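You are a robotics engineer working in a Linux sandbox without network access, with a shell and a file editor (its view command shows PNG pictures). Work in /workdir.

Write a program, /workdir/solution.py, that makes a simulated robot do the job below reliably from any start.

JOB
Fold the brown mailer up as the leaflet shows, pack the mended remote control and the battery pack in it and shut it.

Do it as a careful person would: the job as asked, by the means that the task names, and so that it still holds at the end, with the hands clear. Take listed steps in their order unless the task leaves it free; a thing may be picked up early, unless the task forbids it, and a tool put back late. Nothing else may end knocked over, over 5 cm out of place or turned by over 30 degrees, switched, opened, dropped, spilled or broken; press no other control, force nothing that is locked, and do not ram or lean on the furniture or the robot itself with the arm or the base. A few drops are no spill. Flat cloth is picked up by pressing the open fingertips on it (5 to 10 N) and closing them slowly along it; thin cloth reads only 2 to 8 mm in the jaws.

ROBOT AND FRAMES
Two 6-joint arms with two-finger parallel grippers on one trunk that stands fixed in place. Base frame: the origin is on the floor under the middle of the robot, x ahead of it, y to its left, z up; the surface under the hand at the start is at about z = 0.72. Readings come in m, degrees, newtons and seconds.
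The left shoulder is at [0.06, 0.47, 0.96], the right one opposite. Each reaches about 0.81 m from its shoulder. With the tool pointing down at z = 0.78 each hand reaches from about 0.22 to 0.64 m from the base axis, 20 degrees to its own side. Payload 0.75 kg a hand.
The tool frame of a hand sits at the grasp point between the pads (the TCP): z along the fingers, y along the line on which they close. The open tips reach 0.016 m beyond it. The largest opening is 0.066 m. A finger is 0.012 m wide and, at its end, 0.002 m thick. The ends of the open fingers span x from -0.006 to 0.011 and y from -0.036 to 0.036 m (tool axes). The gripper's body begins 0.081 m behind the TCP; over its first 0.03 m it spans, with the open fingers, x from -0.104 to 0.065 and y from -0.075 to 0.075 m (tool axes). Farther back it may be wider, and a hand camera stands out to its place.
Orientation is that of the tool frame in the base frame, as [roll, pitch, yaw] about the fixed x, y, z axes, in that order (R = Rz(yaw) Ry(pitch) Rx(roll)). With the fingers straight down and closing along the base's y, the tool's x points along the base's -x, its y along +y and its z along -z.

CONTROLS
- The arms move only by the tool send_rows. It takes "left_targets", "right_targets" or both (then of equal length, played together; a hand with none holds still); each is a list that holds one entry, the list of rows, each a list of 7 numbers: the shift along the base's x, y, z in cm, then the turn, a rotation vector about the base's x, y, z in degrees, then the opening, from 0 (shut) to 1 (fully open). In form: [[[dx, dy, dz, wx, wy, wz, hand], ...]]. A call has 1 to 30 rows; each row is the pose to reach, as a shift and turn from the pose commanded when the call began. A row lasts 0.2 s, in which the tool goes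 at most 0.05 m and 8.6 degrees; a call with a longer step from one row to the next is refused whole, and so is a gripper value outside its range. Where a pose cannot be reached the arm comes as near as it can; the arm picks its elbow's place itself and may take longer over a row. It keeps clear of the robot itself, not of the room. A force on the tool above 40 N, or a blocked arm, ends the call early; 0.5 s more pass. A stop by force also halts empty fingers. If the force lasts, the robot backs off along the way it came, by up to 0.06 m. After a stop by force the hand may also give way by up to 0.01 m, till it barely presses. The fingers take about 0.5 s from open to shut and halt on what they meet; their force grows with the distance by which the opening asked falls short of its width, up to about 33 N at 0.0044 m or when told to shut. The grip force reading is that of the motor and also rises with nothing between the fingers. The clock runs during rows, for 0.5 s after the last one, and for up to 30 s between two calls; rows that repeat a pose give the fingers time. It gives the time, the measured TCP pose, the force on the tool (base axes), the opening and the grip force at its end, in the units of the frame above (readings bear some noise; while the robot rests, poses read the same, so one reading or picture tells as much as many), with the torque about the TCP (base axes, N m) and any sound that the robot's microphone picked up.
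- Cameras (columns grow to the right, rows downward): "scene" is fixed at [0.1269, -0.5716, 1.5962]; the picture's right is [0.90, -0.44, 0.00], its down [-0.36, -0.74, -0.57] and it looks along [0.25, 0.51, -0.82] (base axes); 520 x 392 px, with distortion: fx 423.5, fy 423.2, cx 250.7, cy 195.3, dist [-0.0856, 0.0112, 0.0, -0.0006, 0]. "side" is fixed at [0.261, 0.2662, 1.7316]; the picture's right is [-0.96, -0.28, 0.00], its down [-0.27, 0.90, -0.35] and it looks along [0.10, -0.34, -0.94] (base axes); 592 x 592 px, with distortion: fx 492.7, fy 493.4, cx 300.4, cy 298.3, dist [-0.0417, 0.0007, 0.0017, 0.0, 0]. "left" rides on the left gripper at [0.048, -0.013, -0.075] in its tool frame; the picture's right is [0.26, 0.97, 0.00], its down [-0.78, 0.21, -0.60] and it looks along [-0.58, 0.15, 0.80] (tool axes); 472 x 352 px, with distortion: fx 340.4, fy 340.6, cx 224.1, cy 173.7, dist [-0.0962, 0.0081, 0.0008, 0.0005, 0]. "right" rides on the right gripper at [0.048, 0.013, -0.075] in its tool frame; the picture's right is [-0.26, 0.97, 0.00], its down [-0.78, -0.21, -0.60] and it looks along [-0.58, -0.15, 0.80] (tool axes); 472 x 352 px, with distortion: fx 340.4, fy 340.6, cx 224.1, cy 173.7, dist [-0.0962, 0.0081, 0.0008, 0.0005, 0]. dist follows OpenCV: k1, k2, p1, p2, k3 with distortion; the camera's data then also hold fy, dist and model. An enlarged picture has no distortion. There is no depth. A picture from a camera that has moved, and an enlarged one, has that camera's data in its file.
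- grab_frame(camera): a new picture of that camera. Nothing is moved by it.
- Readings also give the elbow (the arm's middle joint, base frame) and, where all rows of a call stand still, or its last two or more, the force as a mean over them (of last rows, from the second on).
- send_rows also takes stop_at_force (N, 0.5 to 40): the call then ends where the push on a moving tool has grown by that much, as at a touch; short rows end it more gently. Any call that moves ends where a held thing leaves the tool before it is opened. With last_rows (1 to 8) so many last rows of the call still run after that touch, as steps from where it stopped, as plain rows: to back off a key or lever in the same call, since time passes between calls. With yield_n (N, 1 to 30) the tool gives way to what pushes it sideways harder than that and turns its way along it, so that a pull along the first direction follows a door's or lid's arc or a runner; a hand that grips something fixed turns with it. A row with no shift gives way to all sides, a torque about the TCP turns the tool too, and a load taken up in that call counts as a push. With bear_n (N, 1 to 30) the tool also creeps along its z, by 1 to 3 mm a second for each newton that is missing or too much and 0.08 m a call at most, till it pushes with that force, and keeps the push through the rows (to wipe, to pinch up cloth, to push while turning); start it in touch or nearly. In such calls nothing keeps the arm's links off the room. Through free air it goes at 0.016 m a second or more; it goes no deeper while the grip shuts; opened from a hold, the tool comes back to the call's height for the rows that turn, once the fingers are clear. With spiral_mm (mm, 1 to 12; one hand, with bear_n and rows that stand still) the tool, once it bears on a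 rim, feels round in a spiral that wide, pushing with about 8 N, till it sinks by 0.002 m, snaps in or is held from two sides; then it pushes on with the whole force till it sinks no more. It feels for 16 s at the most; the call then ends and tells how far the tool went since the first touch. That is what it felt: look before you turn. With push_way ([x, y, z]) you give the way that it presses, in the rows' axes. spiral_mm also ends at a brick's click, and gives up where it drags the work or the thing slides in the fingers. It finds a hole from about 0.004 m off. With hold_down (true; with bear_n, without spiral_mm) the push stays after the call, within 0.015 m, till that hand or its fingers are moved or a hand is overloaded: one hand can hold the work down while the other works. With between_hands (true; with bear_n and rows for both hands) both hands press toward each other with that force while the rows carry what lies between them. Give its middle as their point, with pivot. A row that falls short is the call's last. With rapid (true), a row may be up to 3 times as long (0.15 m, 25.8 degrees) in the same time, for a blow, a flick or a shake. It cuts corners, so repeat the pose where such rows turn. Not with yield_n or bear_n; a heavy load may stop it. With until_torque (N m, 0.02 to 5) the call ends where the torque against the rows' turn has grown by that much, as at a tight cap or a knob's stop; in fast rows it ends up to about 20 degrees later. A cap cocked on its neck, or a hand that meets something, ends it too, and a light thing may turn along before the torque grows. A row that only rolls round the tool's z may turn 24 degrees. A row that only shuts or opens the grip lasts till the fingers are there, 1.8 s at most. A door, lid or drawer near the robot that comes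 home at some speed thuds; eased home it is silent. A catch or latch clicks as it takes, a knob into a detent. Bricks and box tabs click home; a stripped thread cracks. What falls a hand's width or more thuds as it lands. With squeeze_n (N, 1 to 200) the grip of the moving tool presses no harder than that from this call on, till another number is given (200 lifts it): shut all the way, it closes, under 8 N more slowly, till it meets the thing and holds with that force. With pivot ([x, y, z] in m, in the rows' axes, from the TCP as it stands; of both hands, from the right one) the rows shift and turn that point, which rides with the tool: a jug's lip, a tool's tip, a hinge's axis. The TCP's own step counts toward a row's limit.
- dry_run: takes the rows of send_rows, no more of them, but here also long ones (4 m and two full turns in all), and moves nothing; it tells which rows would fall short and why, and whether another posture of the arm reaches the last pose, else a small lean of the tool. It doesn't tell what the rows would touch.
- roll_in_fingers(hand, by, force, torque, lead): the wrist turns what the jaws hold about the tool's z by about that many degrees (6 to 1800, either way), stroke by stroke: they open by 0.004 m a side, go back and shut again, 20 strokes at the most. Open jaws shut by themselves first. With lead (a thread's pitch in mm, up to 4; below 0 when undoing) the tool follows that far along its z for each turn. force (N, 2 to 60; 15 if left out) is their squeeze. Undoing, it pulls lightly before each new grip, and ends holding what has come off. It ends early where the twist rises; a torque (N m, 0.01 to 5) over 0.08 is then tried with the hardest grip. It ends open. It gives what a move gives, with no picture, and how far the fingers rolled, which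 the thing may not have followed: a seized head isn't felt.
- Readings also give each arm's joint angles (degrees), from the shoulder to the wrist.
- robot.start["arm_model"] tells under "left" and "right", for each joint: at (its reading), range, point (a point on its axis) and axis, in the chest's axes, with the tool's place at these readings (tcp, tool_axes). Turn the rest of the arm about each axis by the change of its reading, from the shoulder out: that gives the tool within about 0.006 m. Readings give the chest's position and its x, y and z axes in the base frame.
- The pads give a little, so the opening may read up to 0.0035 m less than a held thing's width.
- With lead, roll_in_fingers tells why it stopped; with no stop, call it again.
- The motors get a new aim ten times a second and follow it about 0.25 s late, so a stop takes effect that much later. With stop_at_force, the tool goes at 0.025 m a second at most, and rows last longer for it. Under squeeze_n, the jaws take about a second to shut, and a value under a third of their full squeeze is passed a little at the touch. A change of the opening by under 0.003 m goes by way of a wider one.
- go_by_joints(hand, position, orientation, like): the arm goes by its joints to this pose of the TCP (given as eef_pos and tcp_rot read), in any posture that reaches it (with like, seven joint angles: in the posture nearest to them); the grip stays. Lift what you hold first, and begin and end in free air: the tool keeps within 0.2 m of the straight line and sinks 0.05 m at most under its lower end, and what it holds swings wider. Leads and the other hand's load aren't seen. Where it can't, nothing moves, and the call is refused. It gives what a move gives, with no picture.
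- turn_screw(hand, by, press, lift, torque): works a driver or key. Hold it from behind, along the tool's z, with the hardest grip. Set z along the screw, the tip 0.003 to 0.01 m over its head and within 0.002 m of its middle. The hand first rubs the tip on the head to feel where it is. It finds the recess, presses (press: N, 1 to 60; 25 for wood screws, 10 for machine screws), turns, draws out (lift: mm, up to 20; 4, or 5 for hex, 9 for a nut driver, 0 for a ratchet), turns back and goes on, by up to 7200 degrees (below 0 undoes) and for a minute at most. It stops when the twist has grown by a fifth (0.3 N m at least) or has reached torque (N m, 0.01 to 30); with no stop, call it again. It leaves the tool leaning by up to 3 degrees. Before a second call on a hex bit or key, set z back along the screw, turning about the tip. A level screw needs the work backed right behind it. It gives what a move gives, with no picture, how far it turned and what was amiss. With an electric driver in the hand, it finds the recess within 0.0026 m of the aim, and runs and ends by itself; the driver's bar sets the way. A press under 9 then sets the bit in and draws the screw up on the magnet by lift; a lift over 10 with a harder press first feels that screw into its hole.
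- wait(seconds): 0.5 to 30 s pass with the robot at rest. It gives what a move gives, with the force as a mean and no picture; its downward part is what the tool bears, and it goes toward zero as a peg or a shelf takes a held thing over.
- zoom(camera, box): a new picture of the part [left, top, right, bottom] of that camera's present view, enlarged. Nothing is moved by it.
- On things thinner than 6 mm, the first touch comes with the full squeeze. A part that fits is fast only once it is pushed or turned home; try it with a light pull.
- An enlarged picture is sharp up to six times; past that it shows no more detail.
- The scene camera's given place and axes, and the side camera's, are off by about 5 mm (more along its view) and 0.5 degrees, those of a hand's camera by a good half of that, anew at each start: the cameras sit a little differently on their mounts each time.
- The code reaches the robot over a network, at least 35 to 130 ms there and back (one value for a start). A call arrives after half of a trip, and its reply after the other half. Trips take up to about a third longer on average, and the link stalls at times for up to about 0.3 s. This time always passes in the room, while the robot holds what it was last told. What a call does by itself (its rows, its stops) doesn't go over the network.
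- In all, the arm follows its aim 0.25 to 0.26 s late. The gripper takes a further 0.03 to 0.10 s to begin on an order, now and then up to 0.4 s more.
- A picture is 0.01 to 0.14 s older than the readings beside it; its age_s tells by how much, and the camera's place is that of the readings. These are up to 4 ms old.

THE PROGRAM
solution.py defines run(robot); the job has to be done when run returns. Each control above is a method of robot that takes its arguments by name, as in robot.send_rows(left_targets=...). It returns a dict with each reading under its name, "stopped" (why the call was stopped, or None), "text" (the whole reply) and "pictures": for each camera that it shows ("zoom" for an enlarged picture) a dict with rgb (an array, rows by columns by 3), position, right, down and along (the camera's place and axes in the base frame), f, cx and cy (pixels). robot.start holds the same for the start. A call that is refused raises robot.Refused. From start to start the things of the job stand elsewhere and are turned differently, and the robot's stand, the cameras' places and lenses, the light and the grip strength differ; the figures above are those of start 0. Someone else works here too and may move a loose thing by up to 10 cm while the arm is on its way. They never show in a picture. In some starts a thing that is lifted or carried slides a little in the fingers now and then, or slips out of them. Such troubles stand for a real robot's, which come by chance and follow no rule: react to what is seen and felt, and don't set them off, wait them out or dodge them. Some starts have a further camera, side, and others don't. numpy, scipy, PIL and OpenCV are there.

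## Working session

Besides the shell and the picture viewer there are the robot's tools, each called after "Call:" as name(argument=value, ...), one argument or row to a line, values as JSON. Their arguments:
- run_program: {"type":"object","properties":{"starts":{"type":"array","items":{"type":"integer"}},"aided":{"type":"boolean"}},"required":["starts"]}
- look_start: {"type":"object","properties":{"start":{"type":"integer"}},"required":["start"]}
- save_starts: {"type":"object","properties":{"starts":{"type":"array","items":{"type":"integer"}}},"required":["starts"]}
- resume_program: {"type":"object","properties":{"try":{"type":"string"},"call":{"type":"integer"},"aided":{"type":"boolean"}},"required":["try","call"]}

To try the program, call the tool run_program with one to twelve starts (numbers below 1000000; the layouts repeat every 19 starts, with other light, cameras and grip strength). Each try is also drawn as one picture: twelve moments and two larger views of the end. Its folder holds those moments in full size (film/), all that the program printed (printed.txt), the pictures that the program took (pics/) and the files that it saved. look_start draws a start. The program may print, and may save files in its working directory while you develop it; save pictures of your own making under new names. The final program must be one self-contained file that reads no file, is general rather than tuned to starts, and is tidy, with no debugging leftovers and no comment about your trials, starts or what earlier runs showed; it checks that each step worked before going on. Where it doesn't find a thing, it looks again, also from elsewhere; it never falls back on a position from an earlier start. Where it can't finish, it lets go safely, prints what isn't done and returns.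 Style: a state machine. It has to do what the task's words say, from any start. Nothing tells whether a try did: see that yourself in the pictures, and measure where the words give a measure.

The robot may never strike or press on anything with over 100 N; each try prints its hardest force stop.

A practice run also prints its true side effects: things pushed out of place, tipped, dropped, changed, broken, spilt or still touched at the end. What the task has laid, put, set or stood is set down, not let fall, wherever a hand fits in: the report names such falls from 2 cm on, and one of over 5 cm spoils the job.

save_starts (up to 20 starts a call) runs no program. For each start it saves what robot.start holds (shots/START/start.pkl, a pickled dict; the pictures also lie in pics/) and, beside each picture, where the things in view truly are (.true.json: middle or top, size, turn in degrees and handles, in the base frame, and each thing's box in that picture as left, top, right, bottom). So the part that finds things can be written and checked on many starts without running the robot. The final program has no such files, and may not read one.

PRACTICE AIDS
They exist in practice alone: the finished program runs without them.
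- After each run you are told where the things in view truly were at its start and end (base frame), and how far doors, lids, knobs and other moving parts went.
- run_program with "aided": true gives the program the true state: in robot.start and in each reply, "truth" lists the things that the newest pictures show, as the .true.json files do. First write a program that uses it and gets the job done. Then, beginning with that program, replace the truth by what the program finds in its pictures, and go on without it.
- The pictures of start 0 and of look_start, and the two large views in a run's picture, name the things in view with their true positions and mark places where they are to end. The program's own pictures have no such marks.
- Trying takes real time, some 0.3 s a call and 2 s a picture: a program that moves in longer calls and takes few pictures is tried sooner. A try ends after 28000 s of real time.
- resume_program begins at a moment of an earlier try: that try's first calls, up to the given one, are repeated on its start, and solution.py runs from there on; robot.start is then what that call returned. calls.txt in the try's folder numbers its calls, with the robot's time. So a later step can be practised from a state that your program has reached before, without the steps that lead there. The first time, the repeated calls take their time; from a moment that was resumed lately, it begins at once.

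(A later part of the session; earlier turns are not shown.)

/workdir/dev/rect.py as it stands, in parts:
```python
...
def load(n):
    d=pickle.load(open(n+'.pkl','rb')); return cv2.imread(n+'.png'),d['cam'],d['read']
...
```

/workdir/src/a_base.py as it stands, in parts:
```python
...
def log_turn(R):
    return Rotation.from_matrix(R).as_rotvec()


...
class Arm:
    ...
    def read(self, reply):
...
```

```bash
cd /workdir && sed -n 290,540p dev/prim.py; for f in e39 e43 e44 e45; do echo "## $f"; cat dev/$f.py; done
```

```text
def raise_sides(b,d,m,L,R):
    m.put(*d.pose()); m.moving='outer,top,inner,ear'; f=tippose(*RAISE[0])
    b.go(*[Stroke(a,m).fly(f['point']+V(8,0,60),f['axes'],0).move(f['point']+V(8,0,2)) for a in (R,L)],within=0.001)
    for u in ((0,3),(3,5),(5,7)): table(b,d,m,(R,L),RAISE,*u)
    b.take(b.robot.wait(seconds=4))
    b.play(*[Stroke(a,m).move(V(130,-6,70),push=0*Z).move(V(205,-6,66)) for a in (R,L)]); d.st(R,m,'rest')
def roll_sides(b,d,m,L,R):
    m.put(*d.pose()); f=tippose(*ROLL[0]); b.go(*[Stroke(a,m).move(**f) for a in (R,L)],within=0.001)
    for u in ((0,2),(2,4),(4,6)): table(b,d,m,(R,L),ROLL,*u)
    b.take(b.robot.wait(seconds=5))
    for u in ((6,8),(8,10)): table(b,d,m,(R,L),ROLL,*u)
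RAISE=np.array([(229,4,75,0,0,0,0),(217,17,75,0,-2.5,0,0),(197,29,75,0,-2.5,0,0),(174,39,75,0,-2.5,0,2),(155,46,75,0,-3.5,0,5),(141,58,75,0,-3,0,7),(124,68,75,0,-2.2,0,8),(104,73,75,0,-2.2,0,8)],float)
def table(b,d,m,arm,T,u0,u1,per=3,log=True):
    w=Stroke(arm,m)
    for u in np.linspace(u0,u1,int(abs(u1-u0)*per)+1)[1:]: w.move(**tippose(*[np.interp(u,np.arange(len(T)),c) for c in T.T]),degrees=15)
    ok=b.play(w)
    if log: d.st(arm,m,'%4.1f'%u1)
    return ok
def raise_side(b,d,m,a):
    m.put(*d.pose()); m.moving='outer,top,inner,ear'; f=tippose(*RAISE[0])
    b.go(Stroke(a,m).fly(f['point']+V(8,0,60),f['axes'],0).move(f['point']+V(8,0,2)),within=0.001)
    for u in ((0,4),(4,7)): table(b,d,m,a,RAISE,*u)
    b.take(b.robot.wait(seconds=4))
    b.play(Stroke(a,m).move(V(130,-6,70),push=0*Z).move(V(205,-6,66))); d.st(a,m,'rest')
def roll_side(b,d,m,a):
    m.put(*d.pose()); f=tippose(*ROLL[0]); b.go(Stroke(a,m).move(**f),within=0.001)
    for u in ((0,4),(4,6)): table(b,d,m,a,ROLL,*u)
    b.take(b.robot.wait(seconds=5))
    for u in ((6,9),(9,10)): table(b,d,m,a,ROLL,*u)
    b.play(Stroke(a,m).shift(-3*Z,grip=0,push=-10*Z).stay(5),squeeze_n=5); d.st(a,m,'sq')
    b.play(Stroke(a,m).shift(-4*X,grip=0.3,push=0*Z).stay(2),squeeze_n=200); d.st(a,m,'open')
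    b.play(Stroke(a,m).shift(-6*X,grip=0.7).stay(2)); d.st(a,m,'wide'); A=d.ang(); s=-a.side
    if A['inner',s]+A['top',s]<170 and type(b.robot).__name__!='Rb': return False
    b.play(Stroke(a,m).shift(V(0,0,65)).shift(V(30,0,10))); m.put(*d.pose()); ax=tippose(93,0,84,0,0,0,8)['axes']; P=V(93,-6,66)
    b.go(Stroke(a,m).fly(P+V(10,0,30),ax,0).move(P+5*Z),within=0.001)
    for F in (8,16,24): b.play(Stroke(a,m).move(P,push=-F*Z).stay(2)); d.st(a,m,F)
    return True
def rimrow(o,t,i,r,el,Ax,Fx,Fz):
    phi=o+t+i; deep=58.4-r
    B=chain(o,t,i,58.4,1.5)+V(1.5+deep*np.tan(np.radians(el-67)),0,-deep) if phi<103 else chain(o,t,i,r,np.interp(phi,[103,180,225,270],[3.7,2.5,2,1.5]))
    return (B[0],B[2],el,np.clip((Ax-B[0])/np.sin(np.radians(el)),0,66),Fx,Fz,np.interp(phi,[40,110],[0,LEAN]))
def side(b,d,m,a,t0):
    m.put(*d.pose()); m.moving='outer,top,inner,ear'; r=58.4-(65*np.sin(np.radians(t0))-3)
    T=np.array([rimrow(o,t,i,r,*x) for o,t,i,*x in [(0,t0,0,76,0,-3,0),(2,t0+9,5,76,0,-3.5,0),(14,33,10,76,0,-2.5,0),(31,40,13,76,0,-2,0),(50,42,13,74,175,-1.8,0),(66,47,13,72,170,-1.8,-0.7),(72,64,13,70,150,-1.5,-2),(76,84,12,70,130,-1,-2.7),
      (85,93,12,72,116,-1,-3),(90,92,25,80,104,-1,-3.5),(90,92,50,87,101,-1,-4),(90,91,70,90,100,-1,-4),(90,86,94,90,99.7,0,-5)]])
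    f=tippose(*T[0]); p=f['point']
    b.go(Stroke(a,m).fly(p+V(9,0,60),f['axes'],0).move(p+V(9,0,0)),within=0.001)
    b.play(Stroke(a,m).move(p-2*X,step=5,push=-2*X)); d.st(a,m,'touch')
    for u in ((0,2),(2,5),(5,8)): table(b,d,m,a,T,*u)
    b.take(b.robot.wait(seconds=5))
    for u in ((8,11),(11,12)): table(b,d,m,a,T,*u)
    b.play(Stroke(a,m).shift(-3*Z,grip=0,push=-10*Z).stay(5),squeeze_n=5); d.st(a,m,'sq')
    b.play(Stroke(a,m).shift(-4*X,grip=0.3,push=0*Z).stay(2),squeeze_n=200); d.st(a,m,'open')
    b.play(Stroke(a,m).shift(-6*X,grip=0.7).stay(2)); d.st(a,m,'wide'); A=d.ang(); s=-a.side
    if A['inner',s]+A['top',s]<170 and type(b.robot).__name__!='Rb': return False
    b.play(Stroke(a,m).shift(V(0,0,65)).shift(V(30,0,10))); m.put(*d.pose()); ax=tippose(93,0,84,0,0,0,8)['axes']; P=V(93,-6,66)
    b.go(Stroke(a,m).fly(P+V(10,0,30),ax,0).move(P+5*Z),within=0.001)
    for F in (8,16,24): b.play(Stroke(a,m).move(P,push=-F*Z).stay(2)); d.st(a,m,F)
    return True
def clamp(b,d,m,a,press=10):
    m.put(*d.pose()); m.moving='front'; ax=stance(0,58,0); p=onwall(d.ang().get('front',88) if type(b.robot).__name__!='Rb' else 88,45,46,-1,0)
    b.go(Stroke(a,m).fly(p+V(25,0,60),ax,0.45).move(p),within=0.001)
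    b.play(Stroke(a,m).move(grip=0).stay(2).move(push=-press*Z),squeeze_n=200); m.moving=''; d.st(a,m,'clamp')
def unclamp(b,m,a): b.play(Stroke(a,m).move(push=0*Z).shift(Z,grip=0.5).stay(2).shift(V(25,0,60)).shift(V(70,0,20)))
RAISE=np.array([(216,8,-1,0),(205,22,-2.5,1),(190,38,-2.5,1),(165,58,-2.5,1),(149,75,-2,0.7),(122,87,-1.6,0),(93,91,-1.6,0)],float)
def raise_side(b,d,m,a):
    m.put(*d.pose()); m.moving='outer,top,inner,ear'; ax=stance(-6,52,0); off=V(3.9,-6,-3.1)
    p=V(RAISE[0,0],0,RAISE[0,1])+off; b.go(Stroke(a,m).fly(p+V(24,0,50),ax,0).move(p+V(14,0,1)),within=0.001)
    for rows in (RAISE[:4],RAISE[4:]):
        w=Stroke(a,m)
        for x,z,Fx,Fz in rows: w.move(V(x,0,z)+off,push=V(Fx,0,Fz),step=9)
        b.play(w); d.st(a,m,'raise')
    b.take(b.robot.wait(seconds=4))
    b.play(Stroke(a,m).move(V(130,-6,80),push=0*Z).move(V(205,-6,66))); d.st(a,m,'rest')
DRY=lambda b:type(b.robot).__name__=='Rb'
PLOUGH=np.array([(222,9.3,0,0),(212,9.5,-2,1),(188,10.5,-2.5,1.3),(163,12,-2.5,1.5),(145,19,-3,1.8),(130,30,-3,1.7),(115,40,-3,1),(99.5,45,-3.5,0)],float)
def plough(b,d,m,a,el=38):
    m.put(*d.pose()); m.moving='outer,top,inner,ear'; ax=stance(-6,el,0); e=np.radians(el); off=V(5*np.sin(e),-6,-5*np.cos(e))
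    p=V(PLOUGH[0,0],0,PLOUGH[0,1])+off; b.go(Stroke(a,m).fly(p+V(20,0,50),ax,0).move(p+V(8,0,0.5)),within=0.001)
    for rows in (PLOUGH[:3],PLOUGH[3:5],PLOUGH[5:]):
        w=Stroke(a,m)
        for x,z,Fx,Fz in rows: w.move(V(x,0,z)+off,push=V(Fx,0,Fz),step=9)
        b.play(w); d.st(a,m,'plough')
    b.take(b.robot.wait(seconds=5))
    b.play(Stroke(a,m).move(V(125,-6,40),push=0*Z).move(V(175,-6,45))); d.st(a,m,'rest')
def jaws(A,B,push,y=-6):
    u=V(B[0]-A[0],0,B[2]-A[2]); w=np.linalg.norm(u); el=np.degrees(np.arctan2(-u[0],u[2])); lean=np.interp(el,[35,65],[0,LEAN])
    return dict(point=(A+B)/2+y*Y,axes=turn(X,lean)@stance(0,el,-90),grip=min(w,66)/66,push=push)
def curlpose(phi,r=30,Ax=100.2):
    t=min(np.interp(phi,[90,115,180,200],[0,25,82,92]),92) if phi<250 else np.interp(phi,[250,268],[92,80])
    return jaws(V(Ax,0,33),chain(90,t,phi-90-t,r,2),V(-2,0,0))
def curl(b,d,m,a):
    m.put(*d.pose()); f=curlpose(116); p=f['point']
    b.go(Stroke(a,m).fly(p+V(65,0,0),f['axes'],f['grip']),within=0.001)
    b.play(Stroke(a,m).move(p+V(30,0,0),push=-1.5*X,step=10).move(**f,step=8)); d.st(a,m,'A')
    for lo,hi in ((116,185),(185,235),(235,270)):
        w=Stroke(a,m)
        for phi in np.linspace(lo,hi,11)[1:]: w.move(**curlpose(phi))
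        b.play(w); d.st(a,m,hi)
    b.play(Stroke(a,m).move(grip=0).stay(4),squeeze_n=10); d.st(a,m,'sq')
    for F in (10,22): b.play(Stroke(a,m).shift(-1*Z,push=-F*Z).stay(3)); d.st(a,m,F)
    b.play(Stroke(a,m).shift(-4*X+2*Z,grip=0.33,push=0*Z).stay(2),squeeze_n=200); d.st(a,m,'open')
    b.play(Stroke(a,m).shift(-6*X,grip=0.7).stay(2)); d.st(a,m,'wide'); A=d.ang(); s=-a.side
    return DRY(b) or A['inner',s]+A['top',s]>170
CURL=np.array([(62,30,2,200,-0.5,0),(75,33,2,200,-1.2,-0.3),(85,42,3,200,-1.8,-1),(88,58,5,200,-1.8,-2),(90,75,8,200,-1.2,-3),(90,90,10,115,-1,-3),(90,92,28,102,-2,-2),(90,92,45,100.2,-2,-2),(90,92,66,100.2,-2,-2),(90,80,97,100,-2,-1),(90,86,94,99.7,-2,-2)],float)
def curlpose(u,r=33):
    o,t,i,Ax,Fx,Fz=[np.interp(u,np.arange(len(CURL)),c) for c in CURL.T]; phi=o+t+i; B=chain(o,t,i,r,np.interp(phi,[100,180,270],[3.5,2.5,1.5])); el=np.interp(phi,[215,262],[72,90])
    return tippose(B[0],B[2],el,min(66,(Ax-B[0])/np.sin(np.radians(el))),Fx,Fz,np.interp(B[0],[90,130],[LEAN,4]))
def curl(b,d,m,a):
    m.put(*d.pose()); f=curlpose(0); p=f['point']
    b.go(Stroke(a,m).shift(V(15,0,40)).fly(p+V(40,0,0),f['axes'],1),within=0.001)
    for lo,hi in ((0,3),(3,5),(5,7),(7,10)):
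        w=Stroke(a,m)
        for u in np.linspace(lo,hi,(hi-lo)*4+1): w.move(**curlpose(u),step=14)
        b.play(w); d.st(a,m,hi)
        if hi==7: b.take(b.robot.wait(seconds=3))
    b.play(Stroke(a,m).move(grip=0).stay(4),squeeze_n=10); d.st(a,m,'sq')
    for F in (10,22): b.play(Stroke(a,m).shift(-1*Z,push=-F*Z).stay(3)); d.st(a,m,F)
    b.play(Stroke(a,m).shift(-4*X+2*Z,grip=0.33,push=0*Z).stay(2),squeeze_n=200); d.st(a,m,'open')
    b.play(Stroke(a,m).shift(-6*X,grip=0.7).stay(2)); d.st(a,m,'wide'); A=d.ang(); s=-a.side
    return DRY(b) or A['inner',s]+A['top',s]>170
def ear(b,d,m,arm,sy,a0=-12,top=142,dwell=7):
    m.moving='back ear' if sy>0 else 'front ear'
    f=earpose(a0-10,sy); b.go(Stroke(arm,m).fly(f['point']+V(50,sy*5,45),f['axes'],0).move(f['point']+V(25,0,4)).move(f['point']),within=0.002)
    w=Stroke(arm,m)
    for al in np.linspace(a0,top,int((top-a0)/10)+2): w.move(**earpose(al,sy),push=mom(al,a0,0,0.09)/0.043*earn(al,sy),degrees=15)
    b.play(w); b.take(b.robot.wait(seconds=dwell)); d.st(arm,m,'top')
    w=Stroke(arm,m)
    for al in np.linspace(top-12,76,6): w.move(**earpose(al,sy),push=mom(al,86,top,0.09)/0.043*earn(al,sy),degrees=15)
    b.play(w.shift(V(30,0,15))); m.angles[m.moving,-arm.side]=86; m.moving=''
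RAISE=np.array([(216,8,-1,0),(205,22,-2.5,1),(190,38,-2.5,1),(165,58,-2.5,1),(149,75,-2,0.7),(122,87,-1.6,0),(93,91,-1.6,-0.3),(74,88,-1.5,-1),(60,79,-1.2,-2),(52,66,-1,-2.6)],float)
def raise_side(b,d,m,a):
    m.put(*d.pose()); m.moving='outer,top,inner,ear'; ax=stance(-6,52,0); off=V(3.9,-6,-3.1)
    p=V(RAISE[0,0],0,RAISE[0,1])+off; b.go(Stroke(a,m).fly(p+V(24,0,50),ax,0).move(p+V(14,0,1)),within=0.001)
    for rows in (RAISE[:7],RAISE[7:]):
        w=Stroke(a,m)
        for x,z,Fx,Fz in rows: w.move(V(x,0,z)+off+V(0,0,max(0,80-x)/4),push=V(Fx,0,Fz),step=10)
        b.play(w); d.st(a,m,'raise')
    b.take(b.robot.wait(seconds=4))
    b.play(Stroke(a,m).move(V(72,-6,88),push=0*Z).move(V(110,-6,96)).move(V(175,-6,96))); d.st(a,m,'rest')
CURL=np.array([(48,42,3,200,-0.5,0),(68,46,3,200,-1.2,-0.3),(84,52,4,200,-1.6,-1),(89,64,6,200,-1.6,-2),(90,78,8,200,-1.2,-3),(90,90,10,115,-1,-3),(90,92,28,102,-2,-2),(90,92,45,100.2,-2,-2),(90,92,66,100.2,-2,-2),(90,80,97,100,-2,-1),(90,86,94,99.7,-2,-2)],float)
CURL=np.array([(48,42,3,33,72,200,-0.5,0),(68,48,3,33,72,200,-1.2,-0.3),(84,58,4,33,72,200,-1.6,-1),(88,70,5,33,72,200,-1.6,-2),(89,81,8,33,72,200,-1.2,-3),(90,90,11,35,72,115,-1,-3),(90,97,20,42,78,104,-2,-4),(90,98,38,48,87,101,-2,-4),
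 (90,98,58,50,95,100.2,-2,-3),(90,88,83,50,92.5,100,-2,-1),(90,78,102,50,89,99.7,-2,-1)],float)
def curlpose(u):
    o,t,i,r,el,Ax,Fx,Fz=[np.interp(u,np.arange(len(CURL)),c) for c in CURL.T]; phi=o+t+i; B=chain(o,t,i,r,np.interp(phi,[100,180,270],[3.5,2.5,1.5]))
    return tippose(B[0],B[2],el,min(66,(Ax-B[0])/np.sin(np.radians(el))),Fx,Fz,np.interp(B[0],[90,130],[LEAN,4]))
def curl(b,d,m,a):
    m.put(*d.pose()); f=curlpose(0); p=f['point']
    b.go(Stroke(a,m).shift(V(15,0,20)).fly(p+V(40,0,0),f['axes'],1),within=0.001)
    for lo,hi in ((0,5),(5,8),(8,10)):
        w=Stroke(a,m)
        for u in np.linspace(lo,hi,(hi-lo)*4+1): w.move(**curlpose(u),step=14)
        b.play(w); d.st(a,m,hi)
    b.play(Stroke(a,m).shift(-0.5*Z,grip=0).stay(3)); d.st(a,m,'full')
    b.play(Stroke(a,m).shift(-1*Z,push=-8*Z).stay(4),squeeze_n=7); d.st(a,m,'sq')
    b.play(Stroke(a,m).shift(-1*Z,push=-18*Z).stay(3)); d.st(a,m,18)
    b.play(Stroke(a,m).shift(-4*X+2*Z,grip=0.33,push=0*Z).stay(2),squeeze_n=200); d.st(a,m,'open')
    b.play(Stroke(a,m).shift(-6*X,grip=0.7).stay(2)); d.st(a,m,'wide'); A=d.ang(); s=-a.side
    return DRY(b) or A['inner',s]+A['top',s]>170
def curl(b,d,m,a):
    m.put(*d.pose()); f=curlpose(0); p=f['point']; c0=b.clicks
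    b.go(Stroke(a,m).shift(V(15,0,20)).fly(p+V(40,0,0),f['axes'],1),within=0.001)
    for lo,hi in ((0,5),(5,10)):
        w=Stroke(a,m)
        for u in np.linspace(lo,hi,(hi-lo)*4+1): w.move(**curlpose(u),step=14)
        b.play(w)
    b.play(Stroke(a,m).shift(-0.5*Z,grip=0).stay(3))
    b.play(Stroke(a,m).shift(-1*Z,push=-9*Z).stay(4),squeeze_n=7); d.st(a,m,'sq')
    b.play(Stroke(a,m).shift(-4*X+2*Z,grip=0.33,push=0*Z).stay().shift(V(-4,0,55),grip=0.5).shift(V(30,0,30)),squeeze_n=200)
    return DRY(b) or b.clicks>c0
def pack(b,d,m,a,name,goal,ax,along,width,lift):
    t=d.T[name]; m.put(*d.pose()); yaw=t['yaw']; yaw=m.yaw+(yaw-m.yaw+90)%180-90; it=Mailer(*t['centre'][:2],yaw); tip=V(0,0,4+5*abs(ax[2,0]))
    b.go(Stroke(a,it).fly(tip+90*Z,ax,1).move(tip+25*Z),within=0.001)
    b.play(Stroke(a,it).move(tip,step=8).stay()); b.play(Stroke(a,it).move(grip=0).stay(2),squeeze_n=20); print(name,'op',a.opening*1000)
    w=Stroke(a,it).move(tip+95*Z,step=15); b.play(w); F=a.force; p=goal+tip+3.5*Z
    b.go(Stroke(a,m).fly(V(270,-50,115),ax).move(p+lift+V(0,-15,30)).move(p+lift),within=0.001); d.grab(a.name)
    b.play(Stroke(a,m).move(p+lift*0.15,step=10).move(p,step=3).move(push=-2*Z)); d.st(a,m,'down'); d.grab('side')
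    b.play(Stroke(a,m).shift(0.5*Z,grip=min(1,(width+6)/66),push=0*Z).stay(2).move(p+lift,step=12).shift(V(0,-10,30)),squeeze_n=200); d.grab('side'); m.put(*d.pose())
    print(name,m.within(d.T[name]['centre']),d.T[name]['yaw']-m.yaw,d.angles())
def clamp(b,d,m,a,press=10,x=45):
    m.put(*d.pose()); m.moving='front'; ax=stance(0,58,0); p=onwall(89,x,46,-1,0)
    b.go(Stroke(a,m).fly(V(200,-60,120),ax,0.45).move(p+V(25,0,50)).move(p),within=0.001)
    b.play(Stroke(a,m).move(grip=0).stay(2).move(push=-press*Z),squeeze_n=200); m.moving=''; d.st(a,m,'clamp')
def onlid(B,l,f,x,s,r=0,off=0):
    a=np.radians([B,B+l,B+l+f]); L=V(61,s,r); k=a[2] if r else a[1]
    return V(x,59+L@np.cos(a)+off*np.sin(k),1.5+L@np.sin(a)-off*np.cos(k))
def flapfork(f,lead,w,B=87,x=67): return dict(point=onlid(B,0,f,x,114,17),axes=turn(X,B+f)@turn(Z,21)@turn(X,lead)@stance(0,0,-90),grip=w/66)
def flap(b,d,m,a,top=112):
    m.put(*d.pose()); m.moving='flap'; f=flapfork(0,0,44)
    b.go(Stroke(a,m).move(V(170,-30,150)).fly(f['point']+V(70,0,0),f['axes'],f['grip']).move(f['point']),within=0.001)
    w=Stroke(a,m).move(**flapfork(0,8,10)).move(**flapfork(0,24,10),degrees=8)
    for hi in (40,80,top):
        w=w if hi==40 else Stroke(a,m)
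        for t in np.linspace(hi-32,hi,5): w.move(**flapfork(t,26,10),degrees=9)
        b.play(w); d.st(a,m,hi)
    d.grab('side'); w=Stroke(a,m)
    for t in np.linspace(top-10,62,5): w.move(**flapfork(t,20,10),degrees=12)
    b.play(w.move(**flapfork(56,0,30),degrees=12).shift(V(70,0,0))); m.angles['flap']=58; m.moving=''; d.st(a,m,'flap')
def wingpose(al,e=43,s=62):
    t=np.radians(al); off=np.interp(al,[0,60,125,160],[8,5,5,7]); lean=np.interp(al,[-10,20,60,100,140],[0,8,5,0,-2]); h=onlid(87,lean,0,87,s); n=turn(X,lean-3)@-Y
    return dict(point=h+X*(e*np.cos(t)+off*np.sin(t))+n*(e*np.sin(t)-off*np.cos(t)),axes=stance(np.interp(al,[0,60,145],[26,10,-8]),15,-100))
def wingn(al): t=np.radians(al); return V(-np.sin(t),-np.cos(t),0)
def wing(b,d,m,a,top=145,dwell=7):
    m.put(*d.pose()); m.moving='wing'; f=wingpose(-22)
    b.go(Stroke(a,m).move(V(190,40,170)).fly(f['point']+V(55,12,10),f['axes'],0).move(f['point']),within=0.002)
    for lo,hi in ((-15,45),(45,top)):
        w=Stroke(a,m)
        for al in np.linspace(lo,hi,int((hi-lo)/8)+1): w.move(**wingpose(al),push=mom(al,-15,0,0.13)/0.043*wingn(al),degrees=15)
        b.play(w); d.st(a,m,hi)
    b.take(b.robot.wait(seconds=dwell)); w=Stroke(a,m)
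    for al in np.linspace(top-12,76,6): w.move(**wingpose(al),push=mom(al,86,top,0.13)/0.043*wingn(al),degrees=15)
    b.play(w.shift(V(40,0,10))); m.angles['wing',-a.side]=86; m.moving=''; d.st(a,m,'wing')
def vee(l,f,x=40,wide=None,F=1):
    Bk=np.interp(l,[0,15],[87,89]); A=onlid(Bk,l,f,x,114,25,2.5); B=onlid(Bk,l,f,x,80,0,2.5); u=A-B; w=np.linalg.norm(u); th=np.degrees(np.arctan2(u[2],u[1])); th=th%360
    if wide: th,w=wide; A=B+w*V(0,np.cos(np.radians(th)),np.sin(np.radians(th)))
    n=V(0,-np.sin(np.radians(Bk+l)),np.cos(np.radians(Bk+l)))
    return dict(point=(A+B)/2,axes=turn(X,th-90)@stance(38,0,-180+90)@turn(Z,0) if 0 else turn(X,th-180)@stance(0,38,0)@turn(Z,0),grip=min(w,66)/66,push=F*(3*n-1.5*Z))
def pack(b,d,m,a,name,yaw,goal,ax,width,lift):
    t=d.T[name]; m.put(*d.pose()); it=Mailer(*t['centre'][:2],t['yaw']+yaw); tip=V(0,0,4+5*abs(ax[2,0]))
    b.go(Stroke(a,it).move(tip+130*Z).fly(tip+110*Z,ax,1).move(tip+25*Z),within=0.001)
    b.play(Stroke(a,it).move(tip,step=8).stay()); b.play(Stroke(a,it).move(grip=0).stay(2),squeeze_n=20); print(name,'op',a.opening*1000)
    w=Stroke(a,it).move(tip+105*Z,step=15); b.play(w); p=goal+tip+3.5*Z
    b.go(Stroke(a,m).fly(V(270,-50,115),ax).move(p+lift+V(0,-15,30)).move(p+lift),within=0.001); d.grab(a.name)
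    b.play(Stroke(a,m).move(p+lift*0.15,step=10).move(p,step=3).move(push=-2*Z)); d.st(a,m,'down'); d.grab('side')
    b.play(Stroke(a,m).shift(0.5*Z,grip=min(1,(width+6)/66),push=0*Z).stay(2).move(p+lift,step=12).shift(V(0,-15,30)).move(V(270,-50,115)),squeeze_n=200); d.grab('scene'); m.put(*d.pose())
    print(name,m.within(d.T[name]['centre']),d.T[name]['yaw']-m.yaw,d.angles())
def vee(l,f,x=40,wide=None,F=1):
    Bk=np.interp(l,[0,15],[87,89]); A=onlid(Bk,l,f,x,114,25,2.5); B=onlid(Bk,l,f,x,80,0,2.5); u=A-B; w=np.linalg.norm(u); th=np.degrees(np.arctan2(u[2],u[1]))%360
    if wide: th,w=wide; A=B+w*V(0,np.cos(np.radians(th)),np.sin(np.radians(th)))
    n=V(0,-np.sin(np.radians(Bk+l)),np.cos(np.radians(Bk+l)))
    return dict(point=(A+B)/2,axes=turn(X,th-180)@stance(0,np.interp(l,[0,40],[25,38]),180),grip=min(w,66)/66,push=F*(3*n-1.5*Z))
def shut(b,d,m,L,R):
    m.put(*d.pose()); m.moving='flap,lid,wing,back'; f=vee(-8,50,F=0)
    hold(b,d,m,L,V(95,0,62),stance(0,50,0),press=15,grip=1,other=Stroke(R,m).move(V(200,0,200)).fly(f['point']+V(110,12,10),f['axes'],f['grip'])); m.put(*d.pose())
    b.go(Stroke(R,m).move(**vee(-8,50,F=0)))
    for l0,l1 in ((0,16),(16,36),(36,56),(56,70)):
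        w=Stroke(R,m)
        for l in np.linspace(l0,l1,6): w.move(**vee(l,np.interp(l,[0,15,45,56],[56,62,104,113])),degrees=8)
        b.play(w); d.st(R,m,l1)
    d.grab('scene'); w=Stroke(R,m).move(**vee(72,0,wide=(212,66)))
    for l in np.linspace(75,90,4): w.move(**vee(l,0,wide=(205,66),F=1+(l-72)/12))
    b.play(w); d.st(R,m,90); b.play(Stroke(R,m).move(push=-12*Z).stay(2)); b.take(b.robot.wait(seconds=8)); d.st(R,m,'press')
    b.play(Stroke(R,m).move(push=0*Z).shift(V(10,-8,25)).shift(V(80,0,60))); unhold(b,m,L); d.st(R,m,'off')
## e39
def run(robot):
    b,d=setup(robot); cal0(b); L,R=b.left,b.right; m=Mailer(*d.pose())
    only(d,'front','back','Rt','Lt','Ri','Li')
    tries(b,d,m,R,'side',('top',1)); b.play(park(b,m,R)); tries(b,d,m,L,'side',('top',-1)); m.angles.update({('top',1):15,('top',-1):15})
    only(d,'front','back')
    backH(b,d,m,L,R)
    tries(b,d,m,R,'front','front'); d.mark('d')
    front(b,d,m,L,R,max(10,d.ang()['front'])); back2(b,d,m,L,R,np.clip(d.ang()['back'],36,52))
    only(d,'front','back','Rfe','Rbe','Lfe','Lbe','Rt','Lt')
    m.put(*d.pose()); hold(b,d,m,L,V(154,0,0),stance(0,46,0),press=18,grip=1); d.mark('e'); m.put(*d.pose())
    st=d.st; d.st=lambda *a:None
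    ear(b,d,m,R,1); ear(b,d,m,R,-1)
    unhold(b,m,L); hold(b,d,m,R,V(154,0,0),stance(0,46,0),press=18,grip=1); m.put(*d.pose())
    ear(b,d,m,L,1); ear(b,d,m,L,-1); m.put(*d.pose())
    upright(b,d,m,L,80,80); unhold(b,m,R); b.play(park(b,m,L),park(b,m,R)); d.grab('side'); print(d.angles0()); d.mark('g'); d.st=st
    only(d,'front','back','Ro','Rt','Ri','Lo','Lt','Li'); m.put(*d.pose()); m.moving='outer,top,inner'; f=sidepose(SIDE3,0)
    b.go(*[Stroke(a,m).fly(f['point']+V(8,0,60),f['axes'],0).move(f['point']+V(8,0,2)) for a in (R,L)],within=0.001)
    for u in range(0,12):
        if not both(b,d,m,(R,L),SIDE3,np.linspace(u,u+1,4)[1:]): break
    d.grab('side'); print(d.angles0(),b.clicks)
    for sq,F in ((8,8),(15,16)):
        b.play(*[Stroke(a,m).shift(-3*Z,grip=0,push=-F*Z).stay(5) for a in (R,L)],squeeze_n=sq); d.st(R,m,sq)
    b.play(*[Stroke(a,m).shift(Z,grip=0.4,push=0*Z).stay(2) for a in (R,L)],squeeze_n=200); d.st(R,m,'open'); d.grab('side'); d.mark('i')
## e43
def run(robot):
    b,d=setup(robot); cal0(b); L,R=b.left,b.right; d.grab('side'); d.grab('scene'); m=Mailer(*d.pose()); st=d.st
    only(d,'front','back','Rfe','Rbe','Lfe','Lbe'); d.st=lambda a,m,t='':print(t,d.angles())
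    hold(b,d,m,L,V(154,0,0),stance(0,46,0),press=18,grip=1); m.put(*d.pose())
    ear(b,d,m,R,1,68); ear(b,d,m,R,-1,72)
    unhold(b,m,L); hold(b,d,m,R,V(154,0,0),stance(0,46,0),press=18,grip=1); m.put(*d.pose())
    ear(b,d,m,L,1,68); ear(b,d,m,L,-1,72); m.put(*d.pose())
    upright(b,d,m,L,80,80); unhold(b,m,R); b.play(park(b,m,L),park(b,m,R)); d.grab('side'); print(d.angles0()); d.mark('h'); d.st=st
    only(d,'front','back','Ro','Rt','Ri','Rfe','Rbe'); clamp(b,d,m,L)
    raise_side(b,d,m,R)
    if (d.ang()['outer',1]>30 or DRY(b)) and curl(b,d,m,R):
        b.play(Stroke(R,m).move(push=0*Z).shift(V(0,0,50)).shift(V(30,0,30))); unclamp(b,m,L); only(d,'front','back','Lo','Lt','Li','Lfe','Lbe'); d.mark('i'); clamp(b,d,m,R)
        raise_side(b,d,m,L); curl(b,d,m,L)
        b.play(Stroke(L,m).move(push=0*Z).shift(V(0,0,50)).shift(V(60,0,30))); unclamp(b,m,R)
    d.zoom('side',m.at([0,0,30]),0.14); print(d.angles0(),b.clicks); d.mark('j')
## e44
def run(robot):
    b,d=setup(robot); cal0(b); L,R=b.left,b.right; d.grab('side'); d.grab('scene'); m=Mailer(*d.pose()); print(d.angles())
    only(d,'front','back','Ro','Rt','Ri','Rfe','Rbe'); clamp(b,d,m,L)
    raise_side(b,d,m,R)
    if (d.ang()['outer',1]>30 or DRY(b)) and curl(b,d,m,R):
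        b.play(Stroke(R,m).move(push=0*Z).shift(V(0,0,50)).shift(V(30,0,30))); unclamp(b,m,L); only(d,'front','back','Lo','Lt','Li','Lfe','Lbe'); d.mark('i'); clamp(b,d,m,R)
        raise_side(b,d,m,L); curl(b,d,m,L)
        b.play(Stroke(L,m).move(push=0*Z).shift(V(0,0,50)).shift(V(60,0,30))); unclamp(b,m,R)
    d.zoom('side',m.at([0,0,30]),0.14); print(d.angles0(),b.clicks); d.mark('j')
## e45
def run(robot):
    b,d=setup(robot); cal0(b); L,R=b.left,b.right; d.grab('side'); d.grab('scene'); m=Mailer(*d.pose()); print(d.angles())
    only(d,'back','lid','flap','Rw','Lw'); b.play(park(b,m,L))
    pack(b,d,m,R,'mended remote control',90,V(0,-8,0),stance(0,90,180),42,V(0,-26,66))
    pack(b,d,m,R,'battery pack',180,V(0,35,0),turn(X,25)@stance(0,90,-90),56,V(0,-35,70))
    b.play(Stroke(R,m).move(V(200,-30,150))); d.mark('k')
    clamp(b,d,m,L,14,-45); flap(b,d,m,R); wing(b,d,m,R); b.play(Stroke(R,m).move(V(220,0,160))); unclamp(b,m,L); b.play(Stroke(L,m).move(V(200,-30,150)))
    clamp(b,d,m,R,14,-45); wing(b,d,m,L); b.play(Stroke(L,m).move(V(220,0,160))); unclamp(b,m,R); b.play(Stroke(R,m).move(V(200,-30,150))); d.grab('side'); d.mark('l')
    shut(b,d,m,L,R); b.take(b.robot.wait(seconds=10)); d.grab('side'); d.zoom('scene',m.at([0,0,30]),0.16); print(d.angles0(),b.clicks)
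```

```bash
cd /workdir && cat runs/073_start0/printed.txt | cut -c1-230; ls runs/073_start0; sed -n 205,330p runs/073_start0/calls.txt | cut -c1-150
```

```text
front~90 back~86 lid~1 flap~1 Rfe=90 Rbe=90 Rw=-1 Ro=90 Rt=81 Ri=98 Lfe=90 Lbe=90 Lw=1 Lo=90 Lt=81 Li=99 | 364.0 -3.6 -88.8 z0 t0
mended remote control op 41.2
down r tip [-8.4 -5.2 24.5] miss [-8.4  2.8 17. ] F [ 2.1 -1.   0.8] op 41.2 | back=86 flap~1 Rw=-1 Lw=1 366.1 z2
mended remote control [-10.3  -6.7  11. ] -88.83276500183258 back~86 lid=-2 flap=1 Rw=-1 Lw=1 366.1 z0
battery pack op 55.1
down r tip [-5.2 36.5 13.3] miss [-5.2  1.5  3.7] F [-1.2  0.2  7.2] op 55.1 | back=86 lid=-2 flap~1 Rw=-1 Lw=1 366.1 z0
battery pack [-2.9 35.1 11. ] 183.20720810010226 back~86 lid=-2 flap~1 Rw=-1 Lw=1 366.0 z0
MARK k 559.9
clamp l tip [-44.1 -58.4  47.3] miss [ 0.9  1.4 -0.2] F [-6.7  2.4 10.7] op 2.5 | back=86 lid=-1 flap~1 Rw=-1 Lw~1 366.5 z1
40 r tip [ 69.3  60.6 188.7] miss [ 2.3  2.7 -1.1] F [-0.2  3.  -0.3] op 11.2 | back=86 lid=3 flap=30 Rw=-1 Lw~1 366.4 z0
stopped: stopped in row 5 (right hand): the held thing left the tool; the commanded pose is now the measured one
80 r tip [ 69.1  48.4 177. ] miss [ 2.1 -3.2 -3.1] F [-0.8 -0.8  6.5] op 11.4 | back=86 lid=7 flap=80 Rw=-1 Lw~1 366.3 z1
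112 r tip [ 68.9  52.4 172.6] miss [1.9 0.3 1.9] F [-2.6 -0.6  5.7] op 9.4 | back=85 lid=3 flap=110 Rw=-1 Lw~1 366.9 z1
flap r tip [141.5  53.1 176.1] miss [  4.5  -1.5 -10.4] F [-1.   2.6 -3. ] op 30.1 | back=85 flap=59 Rw=-1 Lw~1 367.0 z1
45 r tip [122.8  28.5 117.9] miss [ 1.4 -4.  -4.9] F [ 2.3  5.2 -3.2] op 0.0 | back=91 lid=8 flap=59 Rw=35 Lw~1 366.4 z1
145 r tip [ 56.3  40.7 125. ] miss [ 1.   2.6 -1.7] F [ 2.3 -3.3 -0.3] op 0.0 | back=91 lid=-6 flap=59 Rw=146 Lw~1 369.1 z1
wing r tip [144.1  21.6 131.3] miss [ 1.9 -0.1 -3.1] F [-1.9  2.5 -2.8] op 0.0 | back=90 lid=-1 flap~59 Rw=86 Lw~1 369.3 z0
clamp r tip [-42.7 -62.6  47.3] miss [ 2.3 -2.8 -0.1] F [-5.1  2.1 10.3] op 2.5 | back=90 lid=-1 flap~53 Rw~86 Lw=1 367.0 z1
45 l tip [112.   46.8 149.8] miss [-9.5 14.3 26.9] F [-1.1  4.9 -2.8] op 0.0 | back=91 lid=9 flap=53 Rw~86 Lw=6 366.5 z1
145 l tip [ 59.3  69.2 154.2] miss [ 4.  31.2 27.5] F [ 3.3 -1.3  2.3] op 0.0 | back=91 lid=8 flap=53 Rw~86 Lw=12 365.7 z2
wing l tip [137.1  39.5 159.7] miss [-5.1 17.9 25.3] F [-1.   2.9 -3.2] op 0.0 | back=91 flap~53 Rw~86 Lw=2 365.7 z2
MARK l 658.7
16 r tip [ 42.   16.8 158. ] miss [ 2.  -7.3 -2.2] F [-1.  5.  1.] op 53.2 | back~91 lid=14 flap=75 Rw=86 Lw=-2 360.8 z0
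36 r tip [ 38.  -17.5 134.4] miss [ -2.  -12.2  -1.9] F [-2.7  2.   1.5] op 46.1 | back~91 lid=36 flap=100 Rw=87 Lw=-28 362.0 z0
56 r tip [ 39.1 -33.4 104.9] miss [ -0.9 -10.9  -2.3] F [-1.4  1.9  2.2] op 37.9 | back~91 lid=58 flap=113 Rw=88 Lw=-24 369.0 z1
70 r tip [ 39.6 -40.9  82.5] miss [ -0.4 -10.   -3.4] F [-0.8  0.6  5.1] op 38.0 | back~91 lid=72 flap=108 Rw=89 Lw=-29 371.4 z0
90 r tip [ 43.6 -51.2  53.1] miss [ 3.6 -1.4  0.6] F [ 6.  -2.5 16.4] op 66.0 | back~91 lid=89 flap=91 Rw=89 Lw=-36 366.0 z0
press r tip [ 43.2 -51.   53. ] miss [ 3.2 -1.2  0.6] F [ 5.9 -2.1 15.6] op 66.0 | back~91 lid=89 flap=91 Rw=89 Lw=-36 366.0 z0
off r tip [134.2 -61.9 134. ] miss [ 4.2 -4.1 -3.4] F [-2.   1.3 -2.5] op 66.0 | back~91 lid=89 flap=91 Rw=89 Lw=-36 367.6 z0
front=89 back~91 lid=89 flap=91 Rfe~90 Rbe~90 Rw=89 Ro=90 Rt=82 Ri=98 Lfe=90 Lbe=90 Lw=-36 Lo=90 Lt=84 Li=96 | 367.6 -25.4 -100.7 z0 t0 0
calls.txt
film
film.png
mark_k.pkl
mark_l.pkl
pics
printed.txt
solution.py
v01_.pkl
v01_.png
v02_.pkl
v02_.png
v03_.pkl
v03_.png
v04_.pkl
v04_.png
v05_.pkl
v05_.png
v06_.pkl
v06_.png
v07_.pkl
v07_.png
v08_.pkl
v08_.png
v09_.pkl
v09_.png
v10_.pkl
v10_.png
v11_.pkl
v11_.png
v12_.pkl
v12_.png
v13_.pkl
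v13_.png
205 485.0 s send_rows
206 486.2 s send_rows
207 487.5 s send_rows
208 489.3 s send_rows
209 492.0 s send_rows
210 492.1 s zoom
211 493.5 s wait
212 493.6 s grab_frame
213 494.1 s grab_frame
214 496.5 s send_rows
215 502.0 s send_rows
216 502.8 s send_rows
217 503.6 s send_rows
218 504.4 s send_rows
219 506.1 s send_rows
220 508.1 s send_rows
221 510.1 s send_rows
222 515.0 s send_rows
223 515.8 s send_rows
224 516.6 s send_rows
225 517.5 s send_rows
226 517.6 s grab_frame
227 520.8 s send_rows
228 520.9 s grab_frame
229 526.4 s send_rows
230 526.5 s grab_frame
231 531.5 s send_rows
232 532.3 s send_rows
233 533.1 s send_rows
234 533.9 s send_rows
235 535.6 s send_rows
236 537.2 s send_rows
237 539.2 s send_rows
238 545.5 s send_rows
239 546.3 s send_rows
240 547.1 s send_rows
241 547.9 s send_rows
242 548.1 s grab_frame
243 551.3 s send_rows
244 551.4 s grab_frame
245 557.1 s send_rows
246 557.2 s grab_frame
247 558.8 s send_rows
248 559.9 s wait
249 563.6 s send_rows
250 564.4 s send_rows
251 565.2 s send_rows
252 566.0 s send_rows
253 567.7 s send_rows
254 573.8 s send_rows
255 574.6 s send_rows
256 575.4 s send_rows
257 578.5 s send_rows
258 580.7 s send_rows
259 582.1 s go_by_joints
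260 584.6 s send_rows
261 584.7 s grab_frame
262 588.1 s send_rows
263 592.6 s send_rows
264 593.4 s send_rows
265 594.2 s send_rows
266 596.4 s send_rows
267 599.7 s send_rows
268 607.3 s wait
269 609.6 s send_rows
270 611.0 s send_rows
271 613.6 s send_rows
272 615.6 s send_rows
273 622.6 s send_rows
274 623.8 s send_rows
275 624.6 s send_rows
276 625.4 s send_rows
277 626.2 s send_rows
278 627.9 s send_rows
279 633.2 s send_rows
280 634.1 s send_rows
281 634.9 s send_rows
282 635.7 s send_rows
283 638.0 s send_rows
284 641.2 s send_rows
285 648.8 s wait
286 651.1 s send_rows
287 652.5 s send_rows
288 655.1 s send_rows
289 657.2 s send_rows
290 657.3 s grab_frame
291 658.7 s wait
292 664.2 s send_rows
293 665.1 s send_rows
294 665.9 s send_rows
295 666.7 s send_rows
296 667.9 s send_rows
297 669.6 s send_rows
298 670.4 s send_rows
299 671.2 s send_rows
300 673.8 s send_rows
301 676.2 s send_rows
302 678.0 s send_rows
303 679.8 s send_rows
304 679.9 s grab_frame
305 682.2 s send_rows
306 683.4 s send_rows
307 692.0 s wait
308 694.1 s send_rows
309 695.9 s send_rows
310 706.5 s wait
311 706.6 s grab_frame
312 707.0 s zoom
```

```bash
cd /workdir && cat > /tmp/q1.py <<'E'
import pickle,glob,numpy as np
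exec(open('src/a_base.py').read())
np.set_printoptions(precision=1,suppress=True,linewidth=170)
for f in sorted(glob.glob('runs/0[2-7]*/mark_*.pkl')):
    S=pickle.load(open(f,'rb')); o=f[5:8]+f[-5]
    for h,a in S['arms'].items():
        o+=' | %s d%s r%s'%(h[0],(a['tcp']-a['aim'][0])*1000,np.degrees(log_turn(a['axes']@a['aim'][1].T)))
    print(o)
print(pickle.load(open('runs/073_start0/v11_.pkl','rb'))['read']['text'][:1500])
E
python3 /tmp/q1.py | tail -42
```

```text
060e | l d[  4.8 -10.   14.1] r[-2.7 -0.2  0.9] | r d[ -1.7   1.4 -13.4] r[-0.7  1.8  0. ]
060g | l d[-0.7  1.8 -6.4] r[0.2 1.3 0.3] | r d[-4.5  0.7 -9.8] r[-0.3  1.2  0.3]
060h | l d[-1.7 -0.2 -6.4] r[ 0.4  0.9 -0.2] | r d[-4.1 -2.  -7.2] r[-0.9  1.2  0.1]
061d | l d[ -4.4   2.3 -11.2] r[ 0.7  1.4 -0. ] | r d[ -1.3  -6.1 -16.4] r[-1.6  1.   0. ]
062h | l d[ -1.9   7.6 -10.1] r[1.  0.7 0.6] | r d[ 4.   1.6 15.5] r[-2.5  0.4 -0.9]
062i | l d[ -3.6   4.5 -16.6] r[1.5 1.  0.4] | r d[ 4.2 13.8 29.5] r[-1.1 -0.8 -0. ]
063d | l d[ -4.8   2.8 -11.9] r[ 0.9  1.5 -0.1] | r d[ -2.6  -5.3 -17.3] r[-1.3  1.2  0.1]
063e | l d[ 3.8 -9.6 14. ] r[-2.7 -0.1  0.5] | r d[ -1.4   1.4 -13.9] r[-0.7  1.8 -0. ]
063g | l d[-1.1  2.9 -7.4] r[0.5 1.  0.3] | r d[-2.4 -0.8 -9.3] r[-0.4  1.1  0.3]
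063i | l d[-9.8 -0.8 -9.4] r[ 0.8  0.9 -0.8] | r d[-10.2   2.5 -10.7] r[-0.5  1.1  0.8]
064i | l d[ -4.1   2.5 -13. ] r[ 1.4  1.  -0.2] | r d[ -3.3  -2.9 -13.2] r[-1.3  1.2 -0. ]
066j | l d[ 7.9 -5.9 13.5] r[-2.6 -0.3  0.8] | r d[-1.6 -9.  -6.5] r[-1.2  0.9 -0.2]
067j | l d[ 7.  -8.2 13.5] r[-2.6 -0.2  0.7] | r d[-1.6 -8.1 -6.5] r[-1.   0.7 -0.3]
068j | l d[7.2 1.6 3.5] r[-0.4  0.1  1.3] | r d[ 0.1 -5.3 -3.6] r[-0.7  0.4 -0.2]
069j | l d[12.5 10.   3.7] r[0.1 0.7 2.4] | r d[-2.1 -5.6 -8. ] r[-1.1  0.5  0.1]
070h | l d[-0.1  2.5 -6.8] r[0.4 1.2 0.2] | r d[-2.1  0.4 -7.9] r[-0.3  0.9  0.4]
070j | l d[3.1 1.5 1.5] r[-0.4  0.1  0.9] | r d[ 1.4 -7.8 -5.6] r[-0.9  0.4 -0.5]
071j | l d[ 2.7 -0.   1.5] r[-0.4  0.   0.7] | r d[-3.5 -5.2 -8. ] r[-0.9  0.6  0.1]
072i | l d[ 3.7 -3.8  0.2] r[-0.3  0.5  0.6] | r d[ -4.9  -2.  -13.5] r[-1.2  1.1 -0.1]
072j | l d[ -3.4   3.8 -12.5] r[1.2 1.1 0. ] | r d[0.5 2.9 0.3] r[ 0.3  0.8 -0.6]
073k | l d[-3.9  1.4 -5.4] r[ 0.4  0.9 -0.2] | r d[ 2.3 -2.7  6.4] r[ 0.3  1.9 -0.4]
073l | l d[  7.1 -17.   16.9] r[-0.5  1.6 -3.8] | r d[ -4.4   0.7 -10.9] r[-0.8  1.4  0.1]
clock: 679.8
left_eef_pos: [0.3599, 0.1168, 0.7959]
left_tcp_rot: [178.3, 39.9, 91.8]
left_wrist_force: [0.1, 0.6, 2.0]
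left_ft_torque: [-0.06, -0.02, 0.0]
left_opening: 0.0657
left_gripper_force: 0.1
left_joint angles: [37.9, 28.5, 0.0, 116.6, 79.9, 28.7, -120.6]
left_elbow: [0.2146, 0.3504, 1.1957]
right_eef_pos: [0.3265, -0.0514, 0.8112]
right_tcp_rot: [144.4, -46.0, 120.6]
right_wrist_force: [0.6, 0.8, 5.1]
right_ft_torque: [0.08, -0.07, 0.09]
right_opening: 0.038
right_gripper_force: 5.1
right_joint angles: [48.9, 30.3, 0.0, 121.7, 135.8, 32.4, -6.1]
right_elbow: [0.1914, -0.3184, 1.1916]
right joints allow a turn about the tool's z of: [180.0, -170.0]
chest position: [-0.0001, 0.0002, 0.96]
chest axes: [[1.0, 0.0, 0.0001], [0.0, 1.0, 0.0], [-0.0001, 0.0, 1.0]]
```

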